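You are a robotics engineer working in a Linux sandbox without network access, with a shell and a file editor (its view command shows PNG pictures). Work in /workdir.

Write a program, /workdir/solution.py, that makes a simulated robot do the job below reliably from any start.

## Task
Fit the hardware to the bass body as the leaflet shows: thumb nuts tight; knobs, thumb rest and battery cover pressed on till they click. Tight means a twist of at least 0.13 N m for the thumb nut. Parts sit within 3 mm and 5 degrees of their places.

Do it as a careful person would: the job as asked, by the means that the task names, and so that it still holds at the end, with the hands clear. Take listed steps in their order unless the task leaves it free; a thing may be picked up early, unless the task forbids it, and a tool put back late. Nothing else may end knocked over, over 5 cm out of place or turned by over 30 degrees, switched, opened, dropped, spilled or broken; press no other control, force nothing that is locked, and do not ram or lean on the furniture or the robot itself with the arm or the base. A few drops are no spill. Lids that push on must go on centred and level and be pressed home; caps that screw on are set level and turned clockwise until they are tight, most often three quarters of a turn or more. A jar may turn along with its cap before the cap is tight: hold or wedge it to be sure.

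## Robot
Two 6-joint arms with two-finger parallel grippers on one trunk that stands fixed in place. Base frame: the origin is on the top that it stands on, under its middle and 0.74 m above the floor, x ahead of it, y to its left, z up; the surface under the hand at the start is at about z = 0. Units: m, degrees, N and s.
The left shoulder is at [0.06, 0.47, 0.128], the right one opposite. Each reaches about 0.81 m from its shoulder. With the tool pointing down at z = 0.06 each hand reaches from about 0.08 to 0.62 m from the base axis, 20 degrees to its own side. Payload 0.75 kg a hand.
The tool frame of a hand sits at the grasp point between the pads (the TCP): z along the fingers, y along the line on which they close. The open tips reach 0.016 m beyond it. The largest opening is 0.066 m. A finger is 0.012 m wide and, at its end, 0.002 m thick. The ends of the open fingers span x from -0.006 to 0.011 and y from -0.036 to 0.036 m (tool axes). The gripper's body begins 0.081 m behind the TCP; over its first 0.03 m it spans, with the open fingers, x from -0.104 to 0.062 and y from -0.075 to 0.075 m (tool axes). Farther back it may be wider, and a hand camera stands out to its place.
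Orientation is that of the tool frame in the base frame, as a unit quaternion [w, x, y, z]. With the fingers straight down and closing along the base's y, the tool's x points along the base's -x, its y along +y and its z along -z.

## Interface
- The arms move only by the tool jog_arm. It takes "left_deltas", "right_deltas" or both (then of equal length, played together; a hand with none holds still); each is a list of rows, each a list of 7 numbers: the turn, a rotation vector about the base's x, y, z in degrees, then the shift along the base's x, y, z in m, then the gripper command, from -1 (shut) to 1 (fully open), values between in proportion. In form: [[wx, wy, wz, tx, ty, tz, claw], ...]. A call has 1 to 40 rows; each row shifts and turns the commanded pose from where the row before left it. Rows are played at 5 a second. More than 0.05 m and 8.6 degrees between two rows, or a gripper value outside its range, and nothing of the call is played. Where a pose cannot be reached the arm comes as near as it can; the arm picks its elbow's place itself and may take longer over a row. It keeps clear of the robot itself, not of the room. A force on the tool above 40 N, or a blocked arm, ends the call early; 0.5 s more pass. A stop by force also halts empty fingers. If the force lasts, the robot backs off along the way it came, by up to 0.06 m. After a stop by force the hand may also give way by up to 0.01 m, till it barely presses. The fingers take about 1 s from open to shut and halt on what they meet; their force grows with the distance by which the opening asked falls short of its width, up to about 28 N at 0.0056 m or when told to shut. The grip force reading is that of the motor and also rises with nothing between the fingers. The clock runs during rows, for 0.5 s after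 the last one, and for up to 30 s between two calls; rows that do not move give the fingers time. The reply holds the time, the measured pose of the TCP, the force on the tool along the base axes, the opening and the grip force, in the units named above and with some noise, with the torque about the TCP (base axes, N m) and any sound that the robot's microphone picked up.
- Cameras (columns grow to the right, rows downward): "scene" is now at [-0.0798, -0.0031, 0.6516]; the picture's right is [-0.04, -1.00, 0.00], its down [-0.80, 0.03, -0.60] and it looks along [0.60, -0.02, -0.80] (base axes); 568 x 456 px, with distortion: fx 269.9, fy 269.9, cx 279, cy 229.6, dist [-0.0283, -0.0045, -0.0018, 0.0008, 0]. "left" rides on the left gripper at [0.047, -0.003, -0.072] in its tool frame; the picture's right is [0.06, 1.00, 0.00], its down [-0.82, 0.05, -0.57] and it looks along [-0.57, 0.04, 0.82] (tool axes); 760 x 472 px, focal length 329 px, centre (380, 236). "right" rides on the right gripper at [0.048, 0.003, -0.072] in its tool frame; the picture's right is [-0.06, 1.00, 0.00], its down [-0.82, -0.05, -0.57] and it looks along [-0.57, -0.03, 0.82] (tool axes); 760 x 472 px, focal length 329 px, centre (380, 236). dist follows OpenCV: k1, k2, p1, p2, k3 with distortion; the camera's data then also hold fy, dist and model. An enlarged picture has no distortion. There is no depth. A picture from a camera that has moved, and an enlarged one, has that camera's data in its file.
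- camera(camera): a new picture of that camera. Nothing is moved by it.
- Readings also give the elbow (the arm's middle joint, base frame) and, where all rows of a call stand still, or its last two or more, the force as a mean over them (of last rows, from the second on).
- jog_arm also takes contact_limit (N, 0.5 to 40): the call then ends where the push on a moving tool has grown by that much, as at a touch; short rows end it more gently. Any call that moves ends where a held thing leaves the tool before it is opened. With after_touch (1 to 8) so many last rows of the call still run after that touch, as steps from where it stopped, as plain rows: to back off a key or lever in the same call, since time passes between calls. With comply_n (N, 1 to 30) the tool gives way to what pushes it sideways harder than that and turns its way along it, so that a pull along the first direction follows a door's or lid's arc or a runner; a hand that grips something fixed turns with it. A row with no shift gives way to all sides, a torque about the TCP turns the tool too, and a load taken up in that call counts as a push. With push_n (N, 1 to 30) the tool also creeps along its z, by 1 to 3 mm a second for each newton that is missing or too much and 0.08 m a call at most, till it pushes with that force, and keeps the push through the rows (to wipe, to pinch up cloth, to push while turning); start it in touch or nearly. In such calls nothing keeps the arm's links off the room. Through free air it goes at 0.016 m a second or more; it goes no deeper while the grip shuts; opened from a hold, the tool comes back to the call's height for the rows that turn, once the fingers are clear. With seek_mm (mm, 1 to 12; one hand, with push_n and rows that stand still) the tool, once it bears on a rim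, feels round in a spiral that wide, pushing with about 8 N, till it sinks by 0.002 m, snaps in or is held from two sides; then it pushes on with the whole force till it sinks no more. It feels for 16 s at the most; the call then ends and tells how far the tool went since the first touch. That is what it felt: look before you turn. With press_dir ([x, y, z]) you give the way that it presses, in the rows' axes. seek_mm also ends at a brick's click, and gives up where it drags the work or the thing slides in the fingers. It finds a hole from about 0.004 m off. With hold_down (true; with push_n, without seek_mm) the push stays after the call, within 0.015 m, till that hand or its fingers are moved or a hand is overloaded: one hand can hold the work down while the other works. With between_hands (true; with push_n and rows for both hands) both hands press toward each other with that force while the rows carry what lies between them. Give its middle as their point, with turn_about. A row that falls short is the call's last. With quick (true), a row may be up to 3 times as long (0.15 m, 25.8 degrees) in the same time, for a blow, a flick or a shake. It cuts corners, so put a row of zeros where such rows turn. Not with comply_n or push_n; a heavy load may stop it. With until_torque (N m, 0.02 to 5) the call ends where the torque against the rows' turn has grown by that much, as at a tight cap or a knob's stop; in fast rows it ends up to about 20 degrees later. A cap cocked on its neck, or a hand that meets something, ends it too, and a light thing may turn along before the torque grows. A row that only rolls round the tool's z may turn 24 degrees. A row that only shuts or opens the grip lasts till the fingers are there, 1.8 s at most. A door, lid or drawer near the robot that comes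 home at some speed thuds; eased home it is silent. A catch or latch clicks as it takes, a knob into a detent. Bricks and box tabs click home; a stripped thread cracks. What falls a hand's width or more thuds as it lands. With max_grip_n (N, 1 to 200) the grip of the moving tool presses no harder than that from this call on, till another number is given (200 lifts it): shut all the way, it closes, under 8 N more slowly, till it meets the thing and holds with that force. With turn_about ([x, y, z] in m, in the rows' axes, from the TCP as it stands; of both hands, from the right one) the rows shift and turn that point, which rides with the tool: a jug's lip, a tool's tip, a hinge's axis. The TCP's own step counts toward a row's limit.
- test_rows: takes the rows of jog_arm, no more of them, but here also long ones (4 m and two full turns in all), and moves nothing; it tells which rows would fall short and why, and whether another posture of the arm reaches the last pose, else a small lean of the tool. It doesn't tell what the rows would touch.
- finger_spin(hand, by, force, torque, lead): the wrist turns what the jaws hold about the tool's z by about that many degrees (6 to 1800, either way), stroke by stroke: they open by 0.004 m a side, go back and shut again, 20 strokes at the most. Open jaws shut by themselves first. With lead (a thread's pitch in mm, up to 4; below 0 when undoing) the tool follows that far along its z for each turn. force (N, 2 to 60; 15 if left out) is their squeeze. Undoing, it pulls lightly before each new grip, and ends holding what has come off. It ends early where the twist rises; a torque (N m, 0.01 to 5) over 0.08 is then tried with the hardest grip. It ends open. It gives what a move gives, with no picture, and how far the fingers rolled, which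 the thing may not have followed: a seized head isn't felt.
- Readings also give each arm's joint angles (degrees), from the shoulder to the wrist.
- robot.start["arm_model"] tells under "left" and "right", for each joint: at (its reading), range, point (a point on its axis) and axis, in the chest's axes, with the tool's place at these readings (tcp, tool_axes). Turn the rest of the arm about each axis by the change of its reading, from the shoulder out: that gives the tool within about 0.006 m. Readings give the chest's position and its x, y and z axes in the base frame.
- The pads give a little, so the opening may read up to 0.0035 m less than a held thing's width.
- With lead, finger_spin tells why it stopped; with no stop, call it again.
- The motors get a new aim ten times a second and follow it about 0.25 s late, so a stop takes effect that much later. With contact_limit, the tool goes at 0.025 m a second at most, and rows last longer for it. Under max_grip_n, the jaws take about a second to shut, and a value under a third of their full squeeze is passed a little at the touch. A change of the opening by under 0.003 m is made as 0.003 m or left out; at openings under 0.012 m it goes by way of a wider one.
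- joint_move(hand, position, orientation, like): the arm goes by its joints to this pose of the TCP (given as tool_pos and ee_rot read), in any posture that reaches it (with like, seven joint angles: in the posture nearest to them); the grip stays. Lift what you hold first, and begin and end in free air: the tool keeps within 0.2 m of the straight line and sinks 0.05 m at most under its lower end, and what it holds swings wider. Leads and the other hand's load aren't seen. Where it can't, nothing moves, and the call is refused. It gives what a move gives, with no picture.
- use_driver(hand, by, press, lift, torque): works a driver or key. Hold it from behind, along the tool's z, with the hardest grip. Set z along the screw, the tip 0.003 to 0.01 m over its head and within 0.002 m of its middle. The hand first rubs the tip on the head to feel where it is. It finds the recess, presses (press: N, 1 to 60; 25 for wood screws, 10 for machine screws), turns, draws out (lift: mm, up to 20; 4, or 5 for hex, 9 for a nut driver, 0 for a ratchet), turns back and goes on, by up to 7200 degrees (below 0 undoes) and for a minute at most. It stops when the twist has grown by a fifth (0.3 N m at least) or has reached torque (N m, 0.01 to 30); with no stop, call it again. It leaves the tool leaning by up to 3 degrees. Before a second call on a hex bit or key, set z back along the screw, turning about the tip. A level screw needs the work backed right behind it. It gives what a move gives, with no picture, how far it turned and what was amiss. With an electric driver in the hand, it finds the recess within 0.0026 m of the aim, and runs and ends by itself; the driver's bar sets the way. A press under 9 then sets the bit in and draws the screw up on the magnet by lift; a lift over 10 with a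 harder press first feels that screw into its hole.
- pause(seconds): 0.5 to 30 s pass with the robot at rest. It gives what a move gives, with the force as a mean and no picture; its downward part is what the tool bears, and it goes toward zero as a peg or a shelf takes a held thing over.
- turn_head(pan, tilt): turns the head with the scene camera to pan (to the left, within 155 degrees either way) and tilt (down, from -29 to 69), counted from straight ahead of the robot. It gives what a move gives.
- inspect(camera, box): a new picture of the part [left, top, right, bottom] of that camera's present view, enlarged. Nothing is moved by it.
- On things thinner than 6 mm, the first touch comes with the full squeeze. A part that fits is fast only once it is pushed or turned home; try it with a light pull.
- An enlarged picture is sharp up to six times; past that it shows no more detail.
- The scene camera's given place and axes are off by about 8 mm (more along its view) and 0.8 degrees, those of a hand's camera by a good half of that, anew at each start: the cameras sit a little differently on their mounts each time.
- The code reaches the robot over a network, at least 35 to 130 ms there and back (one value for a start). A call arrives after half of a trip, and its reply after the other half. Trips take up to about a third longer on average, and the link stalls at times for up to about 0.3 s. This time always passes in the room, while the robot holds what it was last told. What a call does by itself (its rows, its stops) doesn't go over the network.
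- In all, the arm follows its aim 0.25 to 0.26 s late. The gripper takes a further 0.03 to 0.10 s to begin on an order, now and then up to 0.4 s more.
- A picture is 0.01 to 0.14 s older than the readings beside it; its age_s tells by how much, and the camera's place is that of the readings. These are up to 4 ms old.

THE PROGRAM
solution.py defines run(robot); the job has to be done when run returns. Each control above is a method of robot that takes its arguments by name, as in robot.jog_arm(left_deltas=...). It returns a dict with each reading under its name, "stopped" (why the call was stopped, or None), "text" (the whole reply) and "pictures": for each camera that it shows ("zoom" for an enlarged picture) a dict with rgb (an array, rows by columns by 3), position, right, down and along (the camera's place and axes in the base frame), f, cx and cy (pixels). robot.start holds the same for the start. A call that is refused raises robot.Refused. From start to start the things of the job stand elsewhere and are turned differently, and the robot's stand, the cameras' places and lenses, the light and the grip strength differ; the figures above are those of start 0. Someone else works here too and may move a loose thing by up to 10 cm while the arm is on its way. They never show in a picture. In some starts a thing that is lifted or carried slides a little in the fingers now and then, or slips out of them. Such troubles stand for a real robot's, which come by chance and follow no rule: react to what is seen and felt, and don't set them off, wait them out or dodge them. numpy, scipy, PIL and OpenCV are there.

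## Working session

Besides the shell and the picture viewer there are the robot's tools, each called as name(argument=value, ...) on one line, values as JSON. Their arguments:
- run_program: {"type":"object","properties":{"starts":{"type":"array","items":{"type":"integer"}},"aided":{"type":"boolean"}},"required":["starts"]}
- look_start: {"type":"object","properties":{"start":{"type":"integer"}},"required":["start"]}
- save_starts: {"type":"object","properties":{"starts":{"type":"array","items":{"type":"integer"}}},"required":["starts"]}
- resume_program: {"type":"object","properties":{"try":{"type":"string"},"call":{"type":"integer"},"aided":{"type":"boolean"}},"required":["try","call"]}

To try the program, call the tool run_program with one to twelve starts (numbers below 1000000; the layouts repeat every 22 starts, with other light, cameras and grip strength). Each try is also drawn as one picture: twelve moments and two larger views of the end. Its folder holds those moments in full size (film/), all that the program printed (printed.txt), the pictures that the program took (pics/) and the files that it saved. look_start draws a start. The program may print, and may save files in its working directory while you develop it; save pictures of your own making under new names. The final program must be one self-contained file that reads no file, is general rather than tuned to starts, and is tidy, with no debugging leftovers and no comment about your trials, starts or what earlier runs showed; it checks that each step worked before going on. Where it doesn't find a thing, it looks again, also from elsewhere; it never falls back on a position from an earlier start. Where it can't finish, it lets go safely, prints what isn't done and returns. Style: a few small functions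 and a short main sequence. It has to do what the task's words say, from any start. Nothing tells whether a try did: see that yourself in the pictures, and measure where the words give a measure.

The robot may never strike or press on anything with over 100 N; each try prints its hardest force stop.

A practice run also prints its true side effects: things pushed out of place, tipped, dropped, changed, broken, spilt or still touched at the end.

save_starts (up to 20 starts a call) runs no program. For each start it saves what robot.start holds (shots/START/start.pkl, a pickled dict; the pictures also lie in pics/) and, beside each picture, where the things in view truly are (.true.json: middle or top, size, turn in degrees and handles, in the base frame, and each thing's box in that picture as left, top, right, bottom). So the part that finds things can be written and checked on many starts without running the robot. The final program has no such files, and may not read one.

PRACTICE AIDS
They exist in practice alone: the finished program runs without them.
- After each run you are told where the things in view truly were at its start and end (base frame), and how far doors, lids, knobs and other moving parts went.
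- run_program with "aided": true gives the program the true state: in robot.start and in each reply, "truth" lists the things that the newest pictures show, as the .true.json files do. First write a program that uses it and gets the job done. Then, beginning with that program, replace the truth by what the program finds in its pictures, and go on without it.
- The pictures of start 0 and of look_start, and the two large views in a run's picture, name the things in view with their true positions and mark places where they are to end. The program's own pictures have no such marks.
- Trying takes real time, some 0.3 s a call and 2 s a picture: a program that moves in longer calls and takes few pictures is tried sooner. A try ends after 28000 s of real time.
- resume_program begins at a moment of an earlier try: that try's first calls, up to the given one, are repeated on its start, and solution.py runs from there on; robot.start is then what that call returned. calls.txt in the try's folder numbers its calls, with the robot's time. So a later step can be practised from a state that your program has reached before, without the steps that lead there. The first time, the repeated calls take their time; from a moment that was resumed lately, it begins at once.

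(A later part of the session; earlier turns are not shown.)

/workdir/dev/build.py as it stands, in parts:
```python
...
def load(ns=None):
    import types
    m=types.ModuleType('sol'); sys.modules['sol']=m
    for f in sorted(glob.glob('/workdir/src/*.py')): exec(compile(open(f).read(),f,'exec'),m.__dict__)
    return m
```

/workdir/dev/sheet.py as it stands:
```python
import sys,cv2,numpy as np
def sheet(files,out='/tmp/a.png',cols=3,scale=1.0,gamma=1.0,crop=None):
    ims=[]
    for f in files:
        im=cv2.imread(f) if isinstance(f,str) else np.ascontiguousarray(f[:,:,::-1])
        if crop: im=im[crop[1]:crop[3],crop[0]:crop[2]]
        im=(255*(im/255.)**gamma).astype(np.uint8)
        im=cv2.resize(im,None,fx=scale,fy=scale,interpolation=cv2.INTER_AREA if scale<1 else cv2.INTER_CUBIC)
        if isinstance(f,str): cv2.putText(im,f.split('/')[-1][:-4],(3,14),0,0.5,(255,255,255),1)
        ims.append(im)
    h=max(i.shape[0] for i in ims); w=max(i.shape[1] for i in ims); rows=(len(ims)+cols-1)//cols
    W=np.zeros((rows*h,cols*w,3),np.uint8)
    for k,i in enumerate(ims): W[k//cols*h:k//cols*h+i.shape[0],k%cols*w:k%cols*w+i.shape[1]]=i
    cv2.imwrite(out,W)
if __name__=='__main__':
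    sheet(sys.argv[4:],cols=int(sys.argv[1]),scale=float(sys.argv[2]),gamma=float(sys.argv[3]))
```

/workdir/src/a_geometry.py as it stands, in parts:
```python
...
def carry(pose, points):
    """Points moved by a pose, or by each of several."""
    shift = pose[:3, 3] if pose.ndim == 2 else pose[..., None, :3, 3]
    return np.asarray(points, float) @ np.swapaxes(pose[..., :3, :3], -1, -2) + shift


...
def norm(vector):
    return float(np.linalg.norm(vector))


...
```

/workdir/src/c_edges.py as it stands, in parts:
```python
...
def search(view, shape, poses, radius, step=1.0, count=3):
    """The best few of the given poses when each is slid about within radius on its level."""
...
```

```bash
cd /workdir; cat src/l_search.py src/m_main.py dev/harness.py dev/tplan.py dev/rep.py dev/build.py dev/ed.py
```

```text
# ---------------------------------------------------------------- looking again for what is lost

SEARCH_RADIUS = 70


def look_over(bench, point, distance):
    """Brings a hand's camera over a point, so far from it, and returns that arm."""
    tools = np.array([upright(yaw=yaw * DEG) @ twist(np.r_[0, lean * DEG, 0, 0, 0, 0]) @ FINGERS_DOWN
                      for yaw in range(0, 360, 15) for lean in (-40, -25, -12, 0, 12, 25)])
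    eye = bench.arms[0].eye
    tools[:, :3, 3] = point - tools[:, :3, :3] @ carry(eye, (0, -0.3 * distance, distance))
    slant = np.arccos(((tools @ eye)[:, 2, 3] - point[2]) / distance / np.hypot(1, 0.3) * 0.999)
    arm, tool = handiest(bench, tools, np.abs(slant / DEG - 20) / 15, finger_points(FULL_OPENING) + 20 * UP)
    bench.travel(arm, tool)
    if arm.claw < FULL_OPENING:
        arm.set_opening(FULL_OPENING)
    return arm


def uncluttered(bench, view):
    """The view with the edges of all known things hidden."""
    bench.hide_parts(view, bench.body)
    rims = [rim for rim, _ in POCKETS]
    view.hide([side for rim in rims for side in np.stack([rim, np.roll(rim, 1, 0)], 1)] + STUDS, bench.body, 1)
    view.hide([LEAFLET], bench.leaflet, 3)
    return view


def resting_on(relief, view, kind, pose):
    """The pose, slid along the line of sight till the part rests on what is under it."""
    sight = (pose[:3, 3] - view.pose[:3, 3]) / (pose[2, 3] - view.pose[2, 3])
    height = relief.above(pose, kind.middle + 0.98 * (kind.points - kind.middle))
    return moved(pose, np.r_[0, 0, 0, -height * sight]) if abs(height) < 8 else pose


def examine(bench, kind, point):
    """The pose of a part that lies near a point, whichever way up, or None."""
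    relief = bench.relief()
    around = relief.under(circle(2 * SEARCH_RADIUS, 0, *point[:2]) * [[[1]], [[0.5]], [[0]]]
                          + np.r_[point[:2], 0] * [[[0]], [[0.5]], [[1]]])
    levels = [z for z in (0, BODY_TOP) if (around == z).any()] or [BODY_TOP]
    arm = look_over(bench, np.r_[point[:2], levels[-1]], 230)
    view = uncluttered(bench, arm.look())
    fits = [fit for z in levels for fit in find_any_way_up(view, kind, np.r_[point[:2], z], SEARCH_RADIUS, 2)]
    fits.sort(key=lambda fit: -fit.evidence)
    snap("examine", view, [(kind.shape, fit.pose) for fit in fits[:3]], half=200, size=500)
    tried = []
    for fit in fits:
        middle = carry(fit.pose, kind.middle)
        if fit.support < 0.5 or len(tried) == 2 or any(norm(middle[:2] - other[:2]) < 20 for other in tried):
            continue
        tried.append(middle)
        view = uncluttered(bench, close_view(look_over(bench, middle, 150), kind, fit.pose, most=2))
        level = np.r_[middle[:2], carry(fit.pose, kind.points)[:, 2].min()]
        flat = find_any_way_up(view, kind, level, 14, 1)[0]
        close = find_leaning(view, kind, flat)
        snap("close", view, [(kind.shape, close.pose)])
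        note("  examine", kind.name, fit.support, fit.length, flat.support, close.support, close.seen, close.pose, tilt_of(close.pose) / DEG)
        if close.support > 0.62 and close.seen > 0.4:
            return resting_on(relief, view, kind, squared(kind, close.pose) if close is flat else close.pose)
    return None


def squared(kind, pose):
    """The pose turned exactly into the way of resting that it is nearest to, if it is near one."""
    up = pose[2, :3]
    nearest = np.rint(up) if kind.ways or abs(up[2]) > 0.7 else up * [1, 1, 0] / norm(up[:2])
    if norm(up - nearest) > 7 * DEG:
        return pose
    pivot = pose_of(None, kind.middle)
    return pose @ pivot @ pose_of(turn(np.cross(up, nearest))) @ inverse(pivot)


def look_again(bench):
    """A new view of the whole table, by which the body's place is brought up to date."""
    bench.park()
    view = bench.scene(WHOLE_TABLE, 3)
    masked = View(view.picture, view.pose)
    body = bench.grain.search(masked, bench.body, 110)
    note("  again", gap(body, bench.body))
    if norm(gap(body, bench.body) / spread(2, 4)) > 1:
        bench.move_body(body)
    bench.body_in_doubt = False
    return view


def hints(bench, kind):
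    """Points around which to look for a lost part, the likeliest first."""
    last = bench.body[:3, 3] if bench.last_seen is None else bench.last_seen
    if bench.last_seen is not None and bench.relief().under(last) > 0:
        yield last
    view = look_again(bench)
    bench.hide_fixtures(view)
    bench.hide_parts(view, bench.body)
    maps = colour_maps(view)
    yield from (pose[:3, 3] for _, pose in find_kind(view, kind, 2, maps))
    yield last
    yield from (view.cast(pixel, 8) for pixel in seeds(view, kind, maps, 3))
    right, left, far = bench.table
    grid = lattice((60, far - 50), (right + 50, left - 50), (0, 0), pitch=1.5 * SEARCH_RADIUS)
    yield from sorted(grid, key=lambda point: norm(point[:2] - last[:2]))


def locate(bench, kind):
    """Searches the table and the body for a part that is not on the bench's list, and adds it."""
    for point in hints(bench, kind):
        try:
            pose = examine(bench, kind, point)
        except Trouble as trouble:
            note("  skipped", trouble)
            continue
        if pose is not None:
            bench.parts.append(Part(kind, pose))
            bench.last_seen = None
            return bench.parts[-1]
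    return None


# ---------------------------------------------------------------- the job

ATTEMPTS = 16


def lies_at(part, seat):
    """Whether a part stands in or on its place."""
    kind = part.kind
    miss = min((gap(part.pose @ turned, seat) for turned in kind.turns), key=lambda miss: norm(miss[:3]))
    return (norm(miss[3:5]) < 2.5 and miss[5] < kind.entered and norm(miss[:2]) < 6 * DEG
            and (abs(miss[2]) < 4 * DEG or not kind.ways))


def next_part(bench, kind, place):
    """The loose part of a kind that is to go to a place next."""
    loose = [part for part in bench.parts if part.kind is kind and part.place is None]
    if loose and bench.last_seen is None:
        return min(loose, key=lambda part: norm(gap(part.pose, bench.body @ place)[3:]))
    part = locate(bench, kind)
    if part is not None and lies_at(part, bench.body @ seat_of(bench, kind, place)):
        part.place = place
    return part


def holds(arm):
    return arm.held is not None and arm.opening > arm.held.kind.size.min() - 6


def recover(bench, leg):
    """After a step that failed: puts back what the hand still holds, clears it away and takes stock."""
    arm = bench.working
    if arm is not None:
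        arm.mishaps.append(arm.tool)
        arm.call("pause", seconds=1)
        if holds(arm):
            try:
                arm.glide(within_reach(arm, raised(arm.tool, 20)), 4)
                set_down(bench, arm, arm.held.pose, leg.grasp.opening)
            except Trouble as trouble:
                note("NOT PUT BACK", trouble)
        if holds(arm):
            arm.push(3, 25)
        if arm.held is not None:
            bench.lose(arm.held, carry(arm.tool, TIPS))
        let_go(arm, arm.opening + 10 * (arm.claw == 0))
        bench.park()
        arm.jump(parking_pose(arm))
    if bench.body_in_doubt:
        look_again(bench)


def fill(bench, kind, place):
    """Fits a part to one place, by as many legs and attempts as it takes; returns whether that is done."""
    part = leg = None
    for arm in bench.arms:
        arm.mishaps = []
    for _ in range(ATTEMPTS):
        try:
            if part not in bench.parts:
                part = next_part(bench, kind, place)
            if part is None:
                return False
            if part.place is None:
                leg = Planner(bench.relief(part), bench.arms, part).next_leg(bench.body @ seat_of(bench, kind, place))
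                note("LEG", kind.name, leg.arm.hand, leg.grasp.width, lean_of(leg.goal @ leg.grasp.tool) / DEG, leg.final, leg.start, leg.goal, leg.cost)
                take(bench, part, leg)
                if not leg.final:
                    set_down(bench, leg.arm, leg.goal, leg.grasp.opening)
                    continue
                put_in(bench, part, leg, place)
            (screw_tight if kind.fixing == "screw" else press_home)(bench, part, place)
            return True
        except Trouble as trouble:
            note("TROUBLE", kind.name, trouble)
            recover(bench, leg)
    return False


def run(robot):
    bench = Bench(robot)
    steps = [(kind, place) for kind in KINDS for place in kind.places]
    try:
        view = survey(bench)
        calibrate(bench)
        list_parts(bench, view)
        while steps and checkpoint(bench, 19 - len(steps)) is None and fill(bench, *steps[0]):
            steps.pop(0)
        bench.park()
    except Trouble as trouble:
        print(f"Stopped: {trouble}")
    print("Not fitted: " + ", ".join(kind.name for kind, _ in steps) if steps else "All parts are fitted.")
import sys; sys.path.insert(0,'/workdir/dev')
from dv import *
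import dv,traceback,copy
class Proxy:
    def __init__(s,robot): s.r=robot; s.start=robot.start; s.Refused=robot.Refused; s.n=0; s.t=0; s.log=[]; s.truth=robot.start.get('truth'); s.keep=True
    def __getattr__(s,n):
        if n.startswith('__'): raise AttributeError(n)
        f=getattr(s.r,n)
        def g(**k):
            s.n+=1; r=f(**k); s.t=r.get('time',s.t); s.last=r
            if r.get('truth'): s.truth=r['truth']
            q=dict(r); q['pictures']={c:{a:b for a,b in p.items() if a!='rgb'} for c,p in r.get('pictures',{}).items()}; s.log.append((n,k,q))
            extra={a:b for a,b in r.items() if a not in ('text','pictures','truth','time','stopped','chest position','chest axes','head pan, tilt') and not a.startswith(('left_','right_')) and 'joints allow' not in a and not a.startswith(('stopped in','hardest press'))}
            if n not in('inspect','camera') and (r.get('stopped') or extra): note('   >',n,(r.get('stopped') or '').split(';')[0],str(extra or '').replace('approached as far as the arm can','')[:170])
            return r
        return g
    def __getstate__(s): return dict(start=s.start,n=s.n,t=s.t)
    def __setstate__(s,d): s.__dict__.update(d)
RB=None; LOG=None
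def fmt(w):
    if isinstance(w,(float,np.floating)): return '%.2f'%w
    if isinstance(w,np.ndarray) and w.shape==(6,): return sh(w)
    if isinstance(w,np.ndarray) and w.shape==(4,4): return '(%.1f %.1f %.1f %.1f°)'%(*w[:3,3],yaw_of(w)/DEG)
    return str(w)
def note(*w): LOG.write(f'{RB.n} {RB.t:.0f}s '+' '.join(fmt(x) for x in w)+'\n'); LOG.flush()
def keep(name,view,*extra):
    pic={a:b for a,b in view.picture.items() if a!='rgb'}
    pickle.dump((cv2.imencode('.png',view.rgb)[1],pic,view.pose,cv2.imencode('.png',view.hidden)[1],extra),open(f'view_{RB.n:04d}_{name}.pkl','wb'))
def snap(name,view,items,**k):
    keep(name,view,[n for n,s in SHAPES.items() if s is items[0][0]],[i[1] for i in items])
    try: cv2.imwrite(f'snap_{RB.n:04d}_{name}.jpg',label(overlay(view,items,**k),f'{RB.n} {name}')[:,:,::-1],[1,93])
    except Exception as e: note('snapfail',e)
def checkpoint(bench,name):
    if not os.path.exists('ck_base.pkl'): pickle.dump((bench.grain,RB.start),open('ck_base.pkl','wb'))
    g,r=bench.grain,bench.robot; bench.grain=bench.robot=None
    for a in bench.arms: a.robot=None; a.reply={k:v for k,v in a.reply.items() if k!='pictures'}
    pickle.dump((bench,RB.n),open(f'ck_{name}.pkl','wb')); note('CK',name)
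    bench.grain,bench.robot=g,r
    for a in bench.arms: a.robot=r
def restore(path):
    b,RB.n=pickle.load(open(path,'rb')); b.grain,RB.start=pickle.load(open(os.path.dirname(path)+'/ck_base.pkl','rb')); b.robot=RB
    K={k.name:k for k in KINDS}
    for a in b.arms: a.robot=RB; a.mishaps=[]
    for p in b.parts: p.kind=K[p.kind.name]
    return b
def truth(kind,pose,r=25):
    for t in RB.truth or []:
        if NAMES.get(t['name'],t['name'])==kind.name and norm(np.array(t['centre'][:2])*1000-pose[:2,3])<r: note('  TRUTH',np.array(t['centre'])*1000,t['yaw'],t['tilt'],np.array(t['foot_top_z'])*1000)
def resume(path,first=None,last=19):
    b=restore(path); steps=[(k,p) for k in KINDS for p in k.places]
    for i in range(int(path.split('_')[-1][:-4]) if first is None else first,last):
        checkpoint(b,i)
        if not fill(b,*steps[i]): print('FAILED at',i); break
    b.park(); return b
def spy():
    f=S.sight_fitted
    def g(bench,part,place):
        try: return f(bench,part,place)
        finally: truth(part.kind,bench.body@place,8)
    S.sight_fitted=g
def main(robot,fn):
    global RB,LOG
    RB=Proxy(robot); LOG=open('log.txt','w'); S.note=note; S.snap=snap; S.checkpoint=checkpoint; spy(); t=time.time()
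    try: fn(RB)
    except Exception: note(traceback.format_exc()); print(traceback.format_exc()[-700:])
    finally: pickle.dump(RB.log,open('log.pkl','wb')); print('calls',RB.n,'robot s',RB.t,'real',round(time.time()-t),'cpu',round(time.process_time()))
from dv import *
class R: pass
rb=R(); rb.start=pickle.load(open('/workdir/shots/0/start.pkl','rb')); arms=[Arm(rb,h) for h in('left','right')]
K={k.name:k for k in KINDS}
if not os.path.exists('/tmp/worlds.pkl'):
    S_=pickle.load(open('/tmp/surv.pkl','rb')); W={}
    for s,(v,z,B,tr) in S_.items():
        lf=find_leaflet(v); v.hide([LEAFLET],lf.pose,3); tb=find_table(v); r,l,far=tb
        v.hidden|=~silhouette(v,loop(far+20,l-r-16,0,0,far/2-18,(l+r)/2)); v.hide(ROBOT_FEET,np.eye(4),5)
        for a,b in zip(BODY_RIM,np.roll(BODY_RIM,1,0)): v.hide([np.array([(*p,z) for p in (a,b) for z in (0,-40)])],B,3)
        cv2.fillPoly(v.hidden,[v.project(carry(B,np.c_[BODY_RIM,0*BODY_RIM[:,0]])).astype(np.int32)],1)
        W[s]=(tb,lf.pose,B,truths(tr)+[('thumb nut',P) for _,P in find_kind(v,K['thumb nut'],4,colour_maps(v))])
    pickle.dump(W,open('/tmp/worlds.pkl','wb'))
W=pickle.load(open('/tmp/worlds.pkl','rb'))
for s,(tb,lf,B,T) in W.items():
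    if sys.argv[1:] and str(s) not in sys.argv[1:]: continue
    parts=[Part(K[n],P) for n,P in T]; msg=''; t=time.time()
    for k in KINDS:
        msg+=' '+k.name[:2]+k.name[-1]+':'
        for place in k.places:
            loose=[p for p in parts if p.kind is k and p.place is None]
            if not loose: msg+='MISSING'; continue
            part=min(loose,key=lambda p:norm(p.pose[:2,3]-(B@place)[:2,3]))
            for it in range(4):
                rel=Relief(tb,lf,B,[p for p in parts if p is not part])
                try: leg=Planner(rel,arms,part).next_leg(B@place)
                except Trouble: msg+='NONE'; break
                msg+=f"{leg.arm.hand[0].upper()}{lean_of(leg.goal@leg.grasp.tool)/DEG:.0f}"+(f"({leg.cost:.1f})" if leg.cost>4.5 and leg.final else '')
                part.pose=leg.goal
                if leg.final: break
            part.pose=B@place; part.place=place; msg+=','
    print(s,round(time.time()-t),np.round(B[:2,3]),round(yaw_of(B)/DEG),msg,flush=True)
import sys,re,glob
for run in sys.argv[1:]:
  for d in sorted(glob.glob(f'/workdir/runs/{run}*')):
    L=open(d+'/log.txt').read().split('\n'); out=[]; cur=None; last=None
    for l in L:
        m=re.match(r'(\d+) (\d+)s (.*)',l)
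        if not m: continue
        n,t,x=m.groups(); x=x.strip(); w=None
        if x.startswith('CK'): w=f'| {x[3:]}@{n}'
        elif x.startswith('LEG'):
            g=re.match(r'LEG (.*) (left|right) (\S+) (\S+) (True|False)',x); w=g[1][:2]+g[1][-1]+g[2][0].upper()+f'{float(g[4]):.0f}'+('' if g[5]=='True' else '~')
        elif x.startswith('OUT'): w='o'
        elif x.startswith('pressed'): w='P'+x.split()[1]
        elif x.startswith('tighten'): w='T'+x.split()[1][0]+x.split()[2].split('.')[0]
        elif x.startswith(('TROUBLE','NOT PUT')): w=f'<{n}:'+re.sub(r'stopped in row \d+ \(\w+ hand\): |; the commanded.*|the ','',x[8:])[-38:]+'>'
        elif 'leant' in x: w=f'!LEANT{n}'
        elif 'would meet' in x: w='!self'
        elif 'out of reach' in x: w='!reach'
        elif 'heard' in x and 'snap' not in x: w='!'+x.split("'heard': ")[1][:14]
        elif x.startswith('examine'): w='ex'
        if w and (w!=last or w=='o'): out.append(w)
        last=w or last
    print(d.split('/')[-1],t+'s',' '.join(out)[:1800]+(' CRASH' if any('Traceback' in l for l in L) else ''))
import glob,sys,os
def text(): return ''.join(open(f).read() for f in sorted(glob.glob('/workdir/src/*.py')))
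def load(ns=None):
    import types
    m=types.ModuleType('sol'); sys.modules['sol']=m
    for f in sorted(glob.glob('/workdir/src/*.py')): exec(compile(open(f).read(),f,'exec'),m.__dict__)
    return m
def sub(f,*pairs):
    s=open('/workdir/src/'+f).read()
    for a,b in zip(pairs[::2],pairs[1::2]):
        assert a in s,(f,a); s=s.replace(a,b)
    open('/workdir/src/'+f,'w').write(s)
def cut(f,a,b,new):
    s=open('/workdir/src/'+f).read(); i=s.index(a); j=s.index(b,i) if b else len(s); open('/workdir/src/'+f,'w').write(s[:i]+new+s[j:])
```

```bash
cd /workdir; cat src/b_shapes.py src/c_edges.py src/f_parts.py
```

```text
# ---------------------------------------------------------------- shapes

def loop(length, width, radius, z, x=0.0, y=0.0):
    """The corners of a level rectangle with rounded corners, anticlockwise."""
    radius = max(min(radius, length / 2, width / 2), 0.01)
    arc = np.linspace(0, np.pi / 2, int(2 + 2.5 * np.sqrt(radius)))
    points = []
    for quarter, signs in enumerate(((1, 1), (-1, 1), (-1, -1), (1, -1))):
        angles = arc + quarter * np.pi / 2
        middle = np.array([x, y]) + np.array(signs) * [length / 2 - radius, width / 2 - radius]
        points.append(middle + radius * np.c_[np.cos(angles), np.sin(angles)])
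    points = np.vstack(points)
    return np.c_[points, np.full(len(points), z)]


def circle(diameter, z, x=0.0, y=0.0):
    return loop(diameter, diameter, diameter / 2, z, x, y)


def block(length, width, radius, bottom, top, fillet=0.0, x=0.0, y=0.0):
    """Points whose hull is an upright block with rounded corners and a filleted top."""
    loops = [loop(length, width, radius, bottom, x, y)]
    for angle in np.linspace(0, np.pi / 2, 4 if fillet else 1):
        inset = fillet * (1 - np.cos(angle))
        loops.append(loop(length - 2 * inset, width - 2 * inset, radius - inset,
                          top - fillet * (1 - np.sin(angle)), x, y))
    return np.vstack(loops)


def post(diameter, bottom, top, fillet=0.0, x=0.0, y=0.0):
    return block(diameter, diameter, diameter / 2, bottom, top, fillet, x, y)


@dataclass
class Shape:
    """Convex solids from the lowest up, and closed lines on faces that look up and on faces that look down."""
    solids: list
    marks: list = field(default_factory=list)
    under: list = field(default_factory=list)
    mouth: np.ndarray = None  # a corner of the mouth of the pocket that it is sunk in


def fingers(opening):
    """The two finger wedges in the tool frame."""
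    wedge = np.array([(-1.85, 0.27, 15.5), (8.15, 0.27, 15.5), (-1.85, 1.9, 15.5), (8.15, 1.9, 15.5),
                      (19.4, 6.3, -38), (19.4, 23.3, -38), (-18.9, 4.4, -38), (-18.9, 23.3, -38)])
    wedge[:, 1] += opening / 2
    return [wedge, wedge * [1, -1, 1]]


def knuckles(opening):
    """The thick upper parts of the fingers in the tool frame."""
    knuckle = np.array([(x, y + opening / 2, z) for x, z in ((20, -36), (-19, -36), (32, -47), (-26, -55), (30, -58))
                        for y in (4.5, 26)])
    return [knuckle, knuckle * [1, -1, 1]]


# ---------------------------------------------------------------- fitting shapes to pictures

class View:
    """An undistorted picture, its camera's pose, and the pixels that are known to be hidden."""

    def __init__(self, picture, pose):
        self.picture, self.rgb, self.pose = picture, picture["rgb"], pose
        self.f, self.centre = picture["f"], np.array([picture["cx"], picture["cy"]])
        self.smooth = cv2.GaussianBlur(self.rgb.astype(np.float32), (0, 0), 0.8)
        self.hidden = np.zeros(self.rgb.shape[:2], np.uint8)

    def project(self, points):
        local = (points - self.pose[:3, 3]) @ self.pose[:3, :3]
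        return local[..., :2] / np.maximum(local[..., 2:], 1.0) * self.f + self.centre

    def cast(self, pixels, z):
        """The points at height z that the pixels show."""
        pixels = np.asarray(pixels, float)
        rays = np.insert((pixels - self.centre) / self.f, 2, 1.0, axis=-1) @ self.pose[:3, :3].T
        return self.pose[:3, 3] + rays * (z - self.pose[2, 3]) / rays[..., 2:]

    def scale(self, point):
        """Pixels per mm at a point."""
        return self.f / max((point - self.pose[:3, 3]) @ self.pose[:3, 2], 1.0)

    def shows(self, pixels, border=3):
        height, width = self.hidden.shape
        x, y = np.moveaxis(np.rint(pixels).astype(int), -1, 0)
        within = (x >= border) & (x < width - border) & (y >= border) & (y < height - border)
        return within & (self.hidden[np.clip(y, 0, height - 1), np.clip(x, 0, width - 1)] == 0)

    def hide(self, solids, pose, margin=1.0):
        for solid in solids:
            points = carry(pose, solid)
            hull = cv2.convexHull(np.rint(self.project(points)).astype(np.int32))
            cv2.fillConvexPoly(self.hidden, hull, 1)
            cv2.polylines(self.hidden, [hull], True, 1, int(2 * margin * self.scale(points.mean(0))) + 1)

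    def sample(self, pixels):
        return cv2.remap(self.smooth, pixels.astype(np.float32), None, cv2.INTER_CUBIC,
                         borderMode=cv2.BORDER_REPLICATE)


def along_loop(points, pixels, spacing):
    """Evenly spaced points of a closed line, and the line's outward normals in the picture."""
    steps = np.roll(pixels, -1, 0) - pixels
    lengths = np.hypot(*steps.T) + 1e-9
    ends = np.cumsum(lengths)
    count = int(np.clip(ends[-1] / spacing, 6, 400))
    at = (np.arange(count) + 0.5) * ends[-1] / count
    side = np.searchsorted(ends, at)
    share = 1 - (ends[side] - at) / lengths[side]
    sense = np.sign(np.sum(pixels[:, 0] * steps[:, 1] - pixels[:, 1] * steps[:, 0]))
    normals = sense * np.c_[steps[side, 1], -steps[side, 0]] / lengths[side, None]
    return points[side] + share[:, None] * (np.roll(points, -1, 0) - points)[side], normals


def depth_inside(hull, pixels):
    """How far pixels lie inside a convex polygon."""
    sides = np.roll(hull, -1, 0) - hull
    sides /= np.hypot(*sides.T)[:, None] + 1e-9
    offsets = pixels[:, None] - hull
    return (sides[:, 0] * offsets[..., 1] - sides[:, 1] * offsets[..., 0]).min(1)


def outline(view, shape, pose, spacing):
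    """Visible edge points in the shape's frame, and their normals in the picture."""
    hulls, curves, eye = [], [], carry(inverse(pose), view.pose[:3, 3])
    for solid in shape.solids if eye[2] > 0 else shape.solids[::-1]:
        pixels = view.project(carry(pose, solid))
        corners = cv2.convexHull(pixels.astype(np.float32), returnPoints=False).ravel()
        hulls.append(pixels[corners])
        curves.append((solid[corners], pixels[corners], len(hulls)))
    for mark in shape.marks:
        if eye[2] > mark[0, 2] + 0.15 * norm(eye):
            level = sum(solid[:, 2].max() < mark[0, 2] + 0.5 for solid in shape.solids)
            curves.append((mark, view.project(carry(pose, mark)), level))
    if eye[2] < -0.15 * norm(eye):
        curves += [(mark, view.project(carry(pose, mark)), len(hulls)) for mark in shape.under]
    found = []
    for points, pixels, level in curves:
        points, normals = along_loop(points, pixels, spacing)
        pixels = view.project(carry(pose, points))
        inside = np.array([depth_inside(hull, pixels) for hull in hulls]).reshape(len(hulls), len(points))
        keep = (inside[level:] < -0.5).all(0)
        if shape.mouth is not None:
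            depth = shape.mouth[2] - points[:, 2:]
            crossing = points + (eye - points) * depth / (eye[2] - points[:, 2:])
            keep &= (depth[:, 0] < -1.5) | (np.abs(crossing[:, :2]) < shape.mouth[:2] - 1).all(1)
        found.append((points[keep], normals[keep]))
    return [np.concatenate(column) for column in zip(*found)]


def contrast(change, level):
    """The strength of a colour change against the local brightness; changes of hue count more."""
    relative = change / (level + 25)
    grey = relative.mean(-1)
    return np.sqrt(grey ** 2 + 3 * ((relative - grey[..., None]) ** 2).sum(-1))


def edge_peaks(view, pixels, normals, reach):
    """Places and strengths of the edges that cross each normal within reach."""
    steps = np.arange(-reach - 2, reach + 3)
    lines = pixels[:, None] + steps[:, None] * normals[:, None]
    tangents = 1.5 * normals[:, None, ::-1] * [1, -1]
    profile = sum(view.sample(lines + side * tangents) for side in (-1, 0, 1)) / 3
    level = ndimage.uniform_filter1d(profile, 13, axis=1)
    strength = contrast(profile[:, 2:] - profile[:, :-2], level[:, 1:-1])
    slope = np.linalg.norm(profile[:, 2:] - profile[:, :-2], axis=2)
    before, here, after = slope[:, :-2], slope[:, 1:-1], slope[:, 2:]
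    peak = (here > before) & (here >= after) & view.shows(lines[:, 2:-2])
    places = steps[2:-2] + peak * (after - before) / (2 * np.maximum(2 * here - before - after, 1e-6))
    return places, strength[:, 1:-1] * peak


def pixel_rates(view, points, normals, origin):
    """Motion of points along their normals per unit turn about the origin and per unit shift."""
    local = (points - view.pose[:3, 3]) @ view.pose[:3, :3]
    rates = np.c_[normals, -(normals * local[:, :2]).sum(1) / local[:, 2]] * view.f / local[:, 2:]
    rates = rates @ view.pose[:3, :3].T
    return np.c_[np.cross(points - origin, rates), rates]


@dataclass
class Fit:
    pose: np.ndarray
    support: float = 0.0  # share of the outline in view that lies on edges
    strength: float = 0.0  # mean contrast along it
    seen: float = 0.0  # share of the outline that is in view
    length: float = 0.0  # length of the outline in view

    @property
    def evidence(self):
        return (self.support - 0.45) * self.length


def refine(view, shape, pose, doubt, reach, axes=None, start=None):
    """Fits a pose to the edges within reach (mm); doubt is how far it may leave the given one along axes."""
    to_world = np.kron(np.eye(2), np.eye(3) if axes is None else axes) * doubt
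    prior, pose = pose, pose if start is None else start
    scale = view.scale(pose[:3, 3])
    spacing = np.clip(scale, 2.5, 6)
    for width in np.geomspace(max(reach * scale, 2), 2, 4):
        points, normals = outline(view, shape, pose, spacing)
        points = carry(pose, points)
        shown = view.shows(view.project(points))
        if shown.sum() < 8:
            return Fit(pose)
        points, normals = points[shown], normals[shown]
        places, strengths = edge_peaks(view, view.project(points), normals, int(1.5 * width) + 1)
        rates = pixel_rates(view, points, normals, pose[:3, 3]) @ to_world
        known = np.linalg.solve(to_world, gap(pose, prior))
        step, rows = np.zeros(6), np.arange(len(points))
        for blur in np.linspace(0.7, 0.35, 4) * width:
            misses = places - (rates @ step)[:, None]
            best = np.argmax(strengths * np.exp(-0.5 * (misses / blur) ** 2), 1)
            firm = strengths[rows, best] ** 2 / (strengths[rows, best] ** 2 + 0.05 ** 2)
            weights = 0.3 * firm / (1 + (misses[rows, best] / blur) ** 2) ** 2
            step = np.linalg.solve(rates.T * weights @ rates + np.eye(6),
                                   rates.T @ (weights * places[rows, best]) - known)
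        pose = moved(pose, to_world @ step)
    close = np.exp(-0.5 * (misses[rows, best] / max(0.8, 0.25 * scale)) ** 2)
    return Fit(pose, np.mean(close * firm), np.mean(close * np.minimum(strengths[rows, best], 0.6)), shown.mean(),
               len(points) * spacing / scale)


def edge_maps(view, pixel, half, shrink):
    """Edge evidence in eight directions around a pixel, in a picture shrunk by a whole factor."""
    size = 2 * int(half / shrink) + 1
    grid = np.stack(np.meshgrid(*2 * [(np.arange(size * shrink) - (size * shrink - 1) / 2)]), -1) + pixel
    patch = cv2.resize(view.sample(grid), (size, size), interpolation=cv2.INTER_AREA)
    level = cv2.blur(patch, (5, 5))
    dx, dy = cv2.Sobel(patch, -1, 1, 0) / 4, cv2.Sobel(patch, -1, 0, 1) / 4
    angles = np.arange(8) * np.pi / 8
    strength = np.array([contrast(dx * np.cos(a) + dy * np.sin(a), level) for a in angles])
    total = strength.max(0)
    ridge = total / (cv2.dilate(total, np.ones((3, 3))) + 1e-6)
    evidence = (strength / (total + 1e-6)) ** 6 * ridge ** 2 * total ** 2 / (total ** 2 + 0.07 ** 2)
    shown = view.shows(grid[shrink // 2::shrink, shrink // 2::shrink])
    return np.where(shown, evidence, 0.15).astype(np.float32)


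def search(view, shape, poses, radius, step=1.0, count=3):
    """The best few of the given poses when each is slid about within radius on its level."""
    centre = poses[0][:3, 3]
    scale = view.scale(centre)
    shrink = max(1, round(step * scale))
    extent = max(np.linalg.norm(points, axis=1).max() for points in shape.solids + shape.marks)
    middle = view.project(centre)
    maps = edge_maps(view, middle, min(1.5 * scale * (radius + extent), 500), shrink)
    size = maps.shape[1]
    ticks = np.arange(-int(radius / step), int(radius / step) + 1) * step
    shifts = np.array([(x, y, 0) for x in ticks for y in ticks if np.hypot(x, y) <= radius], np.float32)
    results = []
    for pose in poses:
        points, normals = outline(view, shape, pose, max(2.5, scale * extent / 12))
        pixels = view.project(shifts[:, None] + carry(pose, points))
        cells = np.clip(np.rint((pixels - middle) / shrink).astype(int) + size // 2, 0, size - 1)
        bins = np.rint(np.arctan2(normals[:, 1], normals[:, 0]) * 8 / np.pi).astype(int) % 8
        scores = maps[bins, cells[..., 1], cells[..., 0]].mean(1)
        for _ in range(count):
            best = scores.argmax()
            results.append((scores[best], moved(pose, np.r_[0, 0, 0, shifts[best]])))
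            scores[np.linalg.norm(shifts - shifts[best], axis=1) < 2.5 * step] = 0
    results.sort(key=lambda result: -result[0])
    return [pose for _, pose in results[:count]]


# ---------------------------------------------------------------- finding the room and the loose parts

def find_leaflet(view):
    shape = Shape([LEAFLET])
    poses = search(view, shape, [upright(550, 0, 0, yaw * DEG) for yaw in np.arange(-15, 15.1, 1.5)], 220, 5, 4)
    fits = [refine(view, shape, pose, spread((0.1, 0.1, 3), (20, 20, 0.5)), 8) for pose in poses]
    return max(fits, key=lambda fit: fit.support)


def find_table(view):
    """The y of the table's right and left edges and the x of its far one, each seen as a dark crease."""
    def crease(corner, size, axis):
        grey, shown = flatten(view, np.log(view.smooth.mean(2) + 10), np.eye(4), corner, size, 2)
        dip = ndimage.gaussian_filter1d(grey, 2.5, axis=1 - axis, order=2)
        dip *= ndimage.minimum_filter(shown, 15)
        return corner[axis] + 2 * np.argmax(np.clip(dip, -0.01, 0.01).mean(axis))

    return crease((250, -760), (200, 110), 1), crease((250, 480), (200, 110), 1), crease((660, -560), (90, 550), 0)


def colour_maps(view):
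    """For each colour of the kit, how well each pixel has it, judged against the table around it."""
    small = cv2.resize(view.rgb, None, fx=0.25, fy=0.25, interpolation=cv2.INTER_AREA)
    covered = cv2.resize(view.hidden, small.shape[1::-1], interpolation=cv2.INTER_NEAREST)
    small = small[tuple(ndimage.distance_transform_edt(covered, return_distances=False, return_indices=True))]
    table = cv2.resize(cv2.medianBlur(small, 2 * int(view.f / 45) + 1), view.rgb.shape[1::-1])
    r, g, b = np.moveaxis(np.log((view.smooth + 10) / (table + np.float32(10))), 2, 0)
    light, cool, green = (r + g + b) / 3, b - r, g - (r + b) / 2

    def above(value, low, high):
        return np.clip((value - low) / (high - low), 0, 1) * (view.hidden == 0)

    maps = {"black": above(-light, 0.5, 0.9) * above(cool, -0.5, -0.3) * above(-cool, -0.9, -0.6),
            "blue": above(cool, 0.6, 0.9),
            "brass": above(-cool, 0.15, 0.45) * above(green, -0.05, 0.05),
            "pale": above(cool, 0.06, 0.14) * above(light, -1.1, -0.8) * above(-cool, -0.9, -0.6),
            "red": above(-green, 0.25, 0.45) * above(-cool, 0.2, 0.5)}
    return maps


def silhouette(view, points, margin=0):
    mask = np.zeros_like(view.hidden)
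    hull = cv2.convexHull(np.rint(view.project(points)).astype(np.int32))
    cv2.fillConvexPoly(mask, hull, 1)
    if margin:
        cv2.polylines(mask, [hull], True, 1, int(2 * margin * view.scale(points.mean(0))) + 1)
    return (mask > 0) & (view.hidden == 0)


def colour_match(view, kind, pose, maps):
    """Near 1 where the part's colour fills its outline and ends there."""
    colour = np.maximum(maps["red"], maps["pale"]) if kind.colour == "red" else maps[kind.colour]
    points = carry(pose, np.vstack(kind.shape.solids[:2]))
    inside = silhouette(view, points)
    around = silhouette(view, points, 5) & ~silhouette(view, points, 1.5)
    if not inside.any() or not around.any():
        return 0.0
    return min(1.0, 0.25 + colour[inside].mean()) * (1 - colour[around].mean()) ** 2


def seeds(view, kind, maps, count):
    """The pixels around which the part's colour is thickest."""
    width = 8 if kind.colour == "red" else np.sqrt(kind.size[0] * kind.size[1]) / 3
    blur = width * view.f / 800
    density = cv2.GaussianBlur(maps[kind.colour], (0, 0), blur)
    peaks = np.argwhere((density == cv2.dilate(density, np.ones((int(2 * blur),) * 2))) & (density > 0.1))
    return peaks[np.argsort(-density[tuple(peaks.T)])[:count], ::-1]


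def yaws_of(kind, step, rest=np.eye(4)):
    """Yaws that tell the poses of a resting part apart, spaced so that its ends move by about the step."""
    ways = kind.ways if abs(rest[2, 2]) > 0.5 else 1
    if not ways:
        return [0.0]
    return np.linspace(0, 2 * np.pi / ways, int(np.pi * kind.size.max() / step / ways), endpoint=False)


def find_kind(view, kind, count, maps):
    """Up to count poses of parts of one kind that stand on the table, with their scores."""
    found = []
    mark = upright(-16) if kind.colour == "red" else np.eye(4)
    for pixel in seeds(view, kind, maps, count + 6):
        x, y, _ = view.cast(pixel, 0.7 * kind.high[2])
        poses = [upright(x, y, 0, yaw) @ mark for yaw in yaws_of(kind, 2.5)]
        poses = search(view, kind.shape, poses, 6 + kind.size[:2].max() / 4, 1.5)
        fits = [refine(view, kind.shape, pose, spread((0.1, 0.1, 4), (5, 5, 1)), 2) for pose in poses]
        found += [(fit.support * colour_match(view, kind, fit.pose, maps) * fit.seen ** 0.5, fit.pose) for fit in fits]
    best = []
    for score, pose in sorted(found, key=lambda entry: -entry[0]):
        if score > 0.25 and all(norm(pose[:2, 3] - other[:2, 3]) > 0.9 * kind.size[:2].min() for _, other in best):
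            best.append((score, pose))
    return best[:count]


def find_any_way_up(view, kind, point, radius, step):
    """Fits of a part that rests or leans anyhow near a point, the likeliest first."""
    fits = []
    for rest in kind.rests:
        poses = [upright(*point, yaw) @ rest for yaw in yaws_of(kind, 2 * step, rest)]
        fits += [refine(view, kind.shape, pose, spread(4, 5), 2 * step)
                 for pose in search(view, kind.shape, poses, radius, step, 4)]
    return sorted(fits, key=lambda fit: -fit.evidence)


def find_leaning(view, kind, fit):
    """The given fit, or a clearly better one in which the part leans."""
    pivot = pose_of(None, carry(fit.pose, kind.middle))
    fits = []
    for x, y in product((-24, -12, 0, 12, 24), repeat=2):
        leant = pivot @ twist(np.r_[x * DEG, y * DEG, 0, 0, 0, 0]) @ inverse(pivot) @ fit.pose
        fits += [refine(view, kind.shape, pose, spread(10, 8), 3) for pose in search(view, kind.shape, [leant], 6, 1, 1)]
    best = max(fits, key=lambda other: other.evidence)
    return best if best.support > fit.support + 0.08 else fit
```

```bash
cd /workdir; ls runs/023_start0 | head; cat runs/023_start0/*.py 2>/dev/null | head -40; python3 - <<'E'
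import pickle
d=pickle.load(open('/workdir/runs/023_start0/tr.pkl','rb'))
print(type(d),len(d)); 
for x in (list(d.items()) if isinstance(d,dict) else d)[:3]: print(str(x)[:500])
E
```

```text
calls.txt
film
film.png
log.pkl
log.txt
pics
printed.txt
solution.py
tr.pkl
import sys; sys.path.insert(0,'/workdir/dev')
import harness as H
from harness import *
def exp(rb):
    b=Bench(rb); out=[]
    for a in b.arms: a.jump(parking_pose(a))
    a=b.arms[1]; P=parking_pose(a); q0=a.solve(P)
    for z,lean,bear in ((5,0,50),(5,20,50),(60,0,50),(130,0,50),(5,0,0)):
      for roll in range(-150,151,30):
        for d in range(230,90,-1000):
            R=upright(yaw=bear*DEG)@twist(np.r_[0,lean*DEG,0,0,0,0])@upright(yaw=roll*DEG)@FINGERS_DOWN
            def T(d):
                t=R.copy(); t[:3,3]=np.r_[a.shoulder[:2]+d*np.array([np.cos(bear*DEG),np.sin(bear*DEG)]),z]-15.5*R[:3,2]; return t
            q1=a.solve(T(260)); ps=[forward(a.shoulder,q0+s*(q1-q0))[0] for s in np.linspace(0,1,7)]+[T(d) for d in range(250,80,-5)]
            rows=[list(gap(y,x)/spread(1,1000))+[1] for x,y in zip(ps,ps[1:])]
            r=rb.test_rows(right_deltas=rows); out.append((z,lean,bear,roll,ps,r['text']))
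    pickle.dump(out,open('tr.pkl','wb')); print(out[0][-1][:600])
def run(robot): H.main(robot,exp)
<class 'list'> 55
(5, 0, 50, -150, [array([[-1.00000000e+00,  0.00000000e+00,  1.89152504e-16,
         3.00000000e+02],
       [ 0.00000000e+00,  1.00000000e+00,  0.00000000e+00,
        -4.70000000e+02],
       [-1.96570470e-16,  0.00000000e+00, -1.00000000e+00,
         2.80000000e+02],
       [ 0.00000000e+00,  0.00000000e+00,  0.00000000e+00,
         1.00000000e+00]]), array([[-9.57989512e-01,  2.86803233e-01,  2.58176236e-16,
         3.18376122e+02],
       [ 2.86803233e-01,  9.57989512e-01,  3.37066246e-
(5, 0, 50, -120, [array([[-1.00000000e+00,  0.00000000e+00,  1.89152504e-16,
         3.00000000e+02],
       [ 0.00000000e+00,  1.00000000e+00,  0.00000000e+00,
        -4.70000000e+02],
       [-1.96570470e-16,  0.00000000e+00, -1.00000000e+00,
         2.80000000e+02],
       [ 0.00000000e+00,  0.00000000e+00,  0.00000000e+00,
         1.00000000e+00]]), array([[-9.79340622e-01,  2.02217572e-01,  2.58176236e-16,
         3.18376122e+02],
       [ 2.02217572e-01,  9.79340622e-01,  3.37066246e-
(5, 0, 50, -90, [array([[-1.00000000e+00,  0.00000000e+00,  1.89152504e-16,
         3.00000000e+02],
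       [ 0.00000000e+00,  1.00000000e+00,  0.00000000e+00,
        -4.70000000e+02],
       [-1.96570470e-16,  0.00000000e+00, -1.00000000e+00,
         2.80000000e+02],
       [ 0.00000000e+00,  0.00000000e+00,  0.00000000e+00,
         1.00000000e+00]]), array([[-9.93238358e-01,  1.16092914e-01,  2.58176236e-16,
         3.18376122e+02],
       [ 1.16092914e-01,  9.93238358e-01,  3.37066246e-1
```

```bash
cd /workdir/dev; cat > tself.py <<'E'
from dv import *
import re
d=pickle.load(open('/workdir/runs/023_start0/tr.pkl','rb'))
print(d[0][-1][:700])
rows=[]
for z,lean,bear,roll,ps,t in d:
    m=re.search(r'rows? (\d+)',t)
    print(z,lean,bear,roll,re.sub(r'\s+',' ',t)[:110] if roll==0 else '',m and m[1])
E
python3 tself.py | cut -c1-400 | head -30
```

```text
right hand would fall short: row 28, 29, 30, 31, 32, 33, 34, 35, 36, 37, 38, 39, 40 (row 28: the arm would meet the robot's body; short by 0.006 m and 0.0 degrees; no clear posture reaches the last pose from here)
5 0 50 -150  28
5 0 50 -120  22
5 0 50 -90  23
5 0 50 -60  22
5 0 50 -30  25
5 0 50 0 right hand would fall short: row 31, 32, 33, 34, 35, 36, 37, 38, 39, 40 (row 31: the arm would meet the robot' 31
5 0 50 30  28
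5 0 50 60  22
5 0 50 90  23
5 0 50 120  22
5 0 50 150  25
5 20 50 -150  33
5 20 50 -120  28
5 20 50 -90  28
5 20 50 -60  27
5 20 50 -30  30
5 20 50 0 right hand would fall short: row 35, 36, 37, 38, 39, 40 (row 35: the arm would meet the robot's body; short by 35
5 20 50 30  33
5 20 50 60  28
5 20 50 90  28
5 20 50 120  27
5 20 50 150  30
60 0 50 -150  32
60 0 50 -120  27
60 0 50 -90  26
60 0 50 -60  26
60 0 50 -30  29
60 0 50 0 right hand would fall short: row 33, 34, 35, 36, 37, 38, 39, 40 (row 33: the arm would meet the robot's body;  33
60 0 50 30  31
```

```bash
cd /workdir/dev; cat > tself.py <<'E'
from dv import *
import re
from scipy import optimize
d=pickle.load(open('/workdir/runs/023_start0/tr.pkl','rb'))
sh_=np.array([60,-470.])
lim=[];free=[]
for z,lean,bear,roll,ps,t in d:
    m=re.search(r'rows? (\d+)',t)
    if m and 'meet' in t:
        i=int(m[1]); lim.append((z,lean,bear,roll,ps[i-1],ps[i]))
    else: free.append(ps[-1])
print(len(lim),len(free))
def dist(p,T):
    pts=np.array([(p[0],p[1],p[2]),(p[0],-p[1],p[2]),(p[3],0,p[4]),(p[5],0,p[6])]); P=carry(T,pts)
    r=np.linalg.norm(P[:,:2]-sh_,axis=1); return (np.hypot(r,np.maximum(P[:,2]-p[7],0))-p[8]).min()
f=lambda p:[dist(p,(a+b)/2) for *_,a,b in lim]+list((np.array(p)-x0)/300)
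x0=np.array([0,76,-100,-60,-100,60,-70,128,100.])
r=optimize.least_squares(f,x0,loss='soft_l1',f_scale=2); print(np.round(r.x,1)); 
for l,e in zip(lim,r.fun): print(l[:4],round(e),end='; ')
print([round(dist(r.x,T)) for T in free])
E
python3 tself.py
```

```text
44 11
[  -0.1   33.9  -47.9  -59.1 -122.   -19.1  -82.8   53.3  143.3]
(5, 0, 50, -150) -9; (5, 0, 50, -120) 6; (5, 0, 50, -90) -4; (5, 0, 50, -60) 7; (5, 0, 50, -30) 6; (5, 0, 50, 0) -6; (5, 0, 50, 30) -9; (5, 0, 50, 60) 7; (5, 0, 50, 90) -4; (5, 0, 50, 120) 6; (5, 0, 50, 150) 2; (5, 20, 50, -150) -11; (5, 20, 50, -120) 1; (5, 20, 50, -90) -4; (5, 20, 50, -60) 6; (5, 20, 50, -30) 4; (5, 20, 50, 0) -4; (5, 20, 50, 30) -11; (5, 20, 50, 60) 1; (5, 20, 50, 90) -4; (5, 20, 50, 120) 6; (5, 20, 50, 150) 4; (60, 0, 50, -150) -9; (60, 0, 50, -120) -1; (60, 0, 50, -90) -1; (60, 0, 50, -60) 4; (60, 0, 50, -30) 4; (60, 0, 50, 0) 2; (60, 0, 50, 30) -5; (60, 0, 50, 60) -1; (60, 0, 50, 90) -1; (60, 0, 50, 120) 4; (60, 0, 50, 150) 3; (5, 0, 0, -150) -1; (5, 0, 0, -120) -3; (5, 0, 0, -90) -9; (5, 0, 0, -60) 2; (5, 0, 0, -30) 6; (5, 0, 0, 0) -1; (5, 0, 0, 30) 1; (5, 0, 0, 60) -3; (5, 0, 0, 90) -9; (5, 0, 0, 120) 2; (5, 0, 0, 150) 2; [15, 8, 6, 8, 15, 24, 15, 8, 6, 8, 15]
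```

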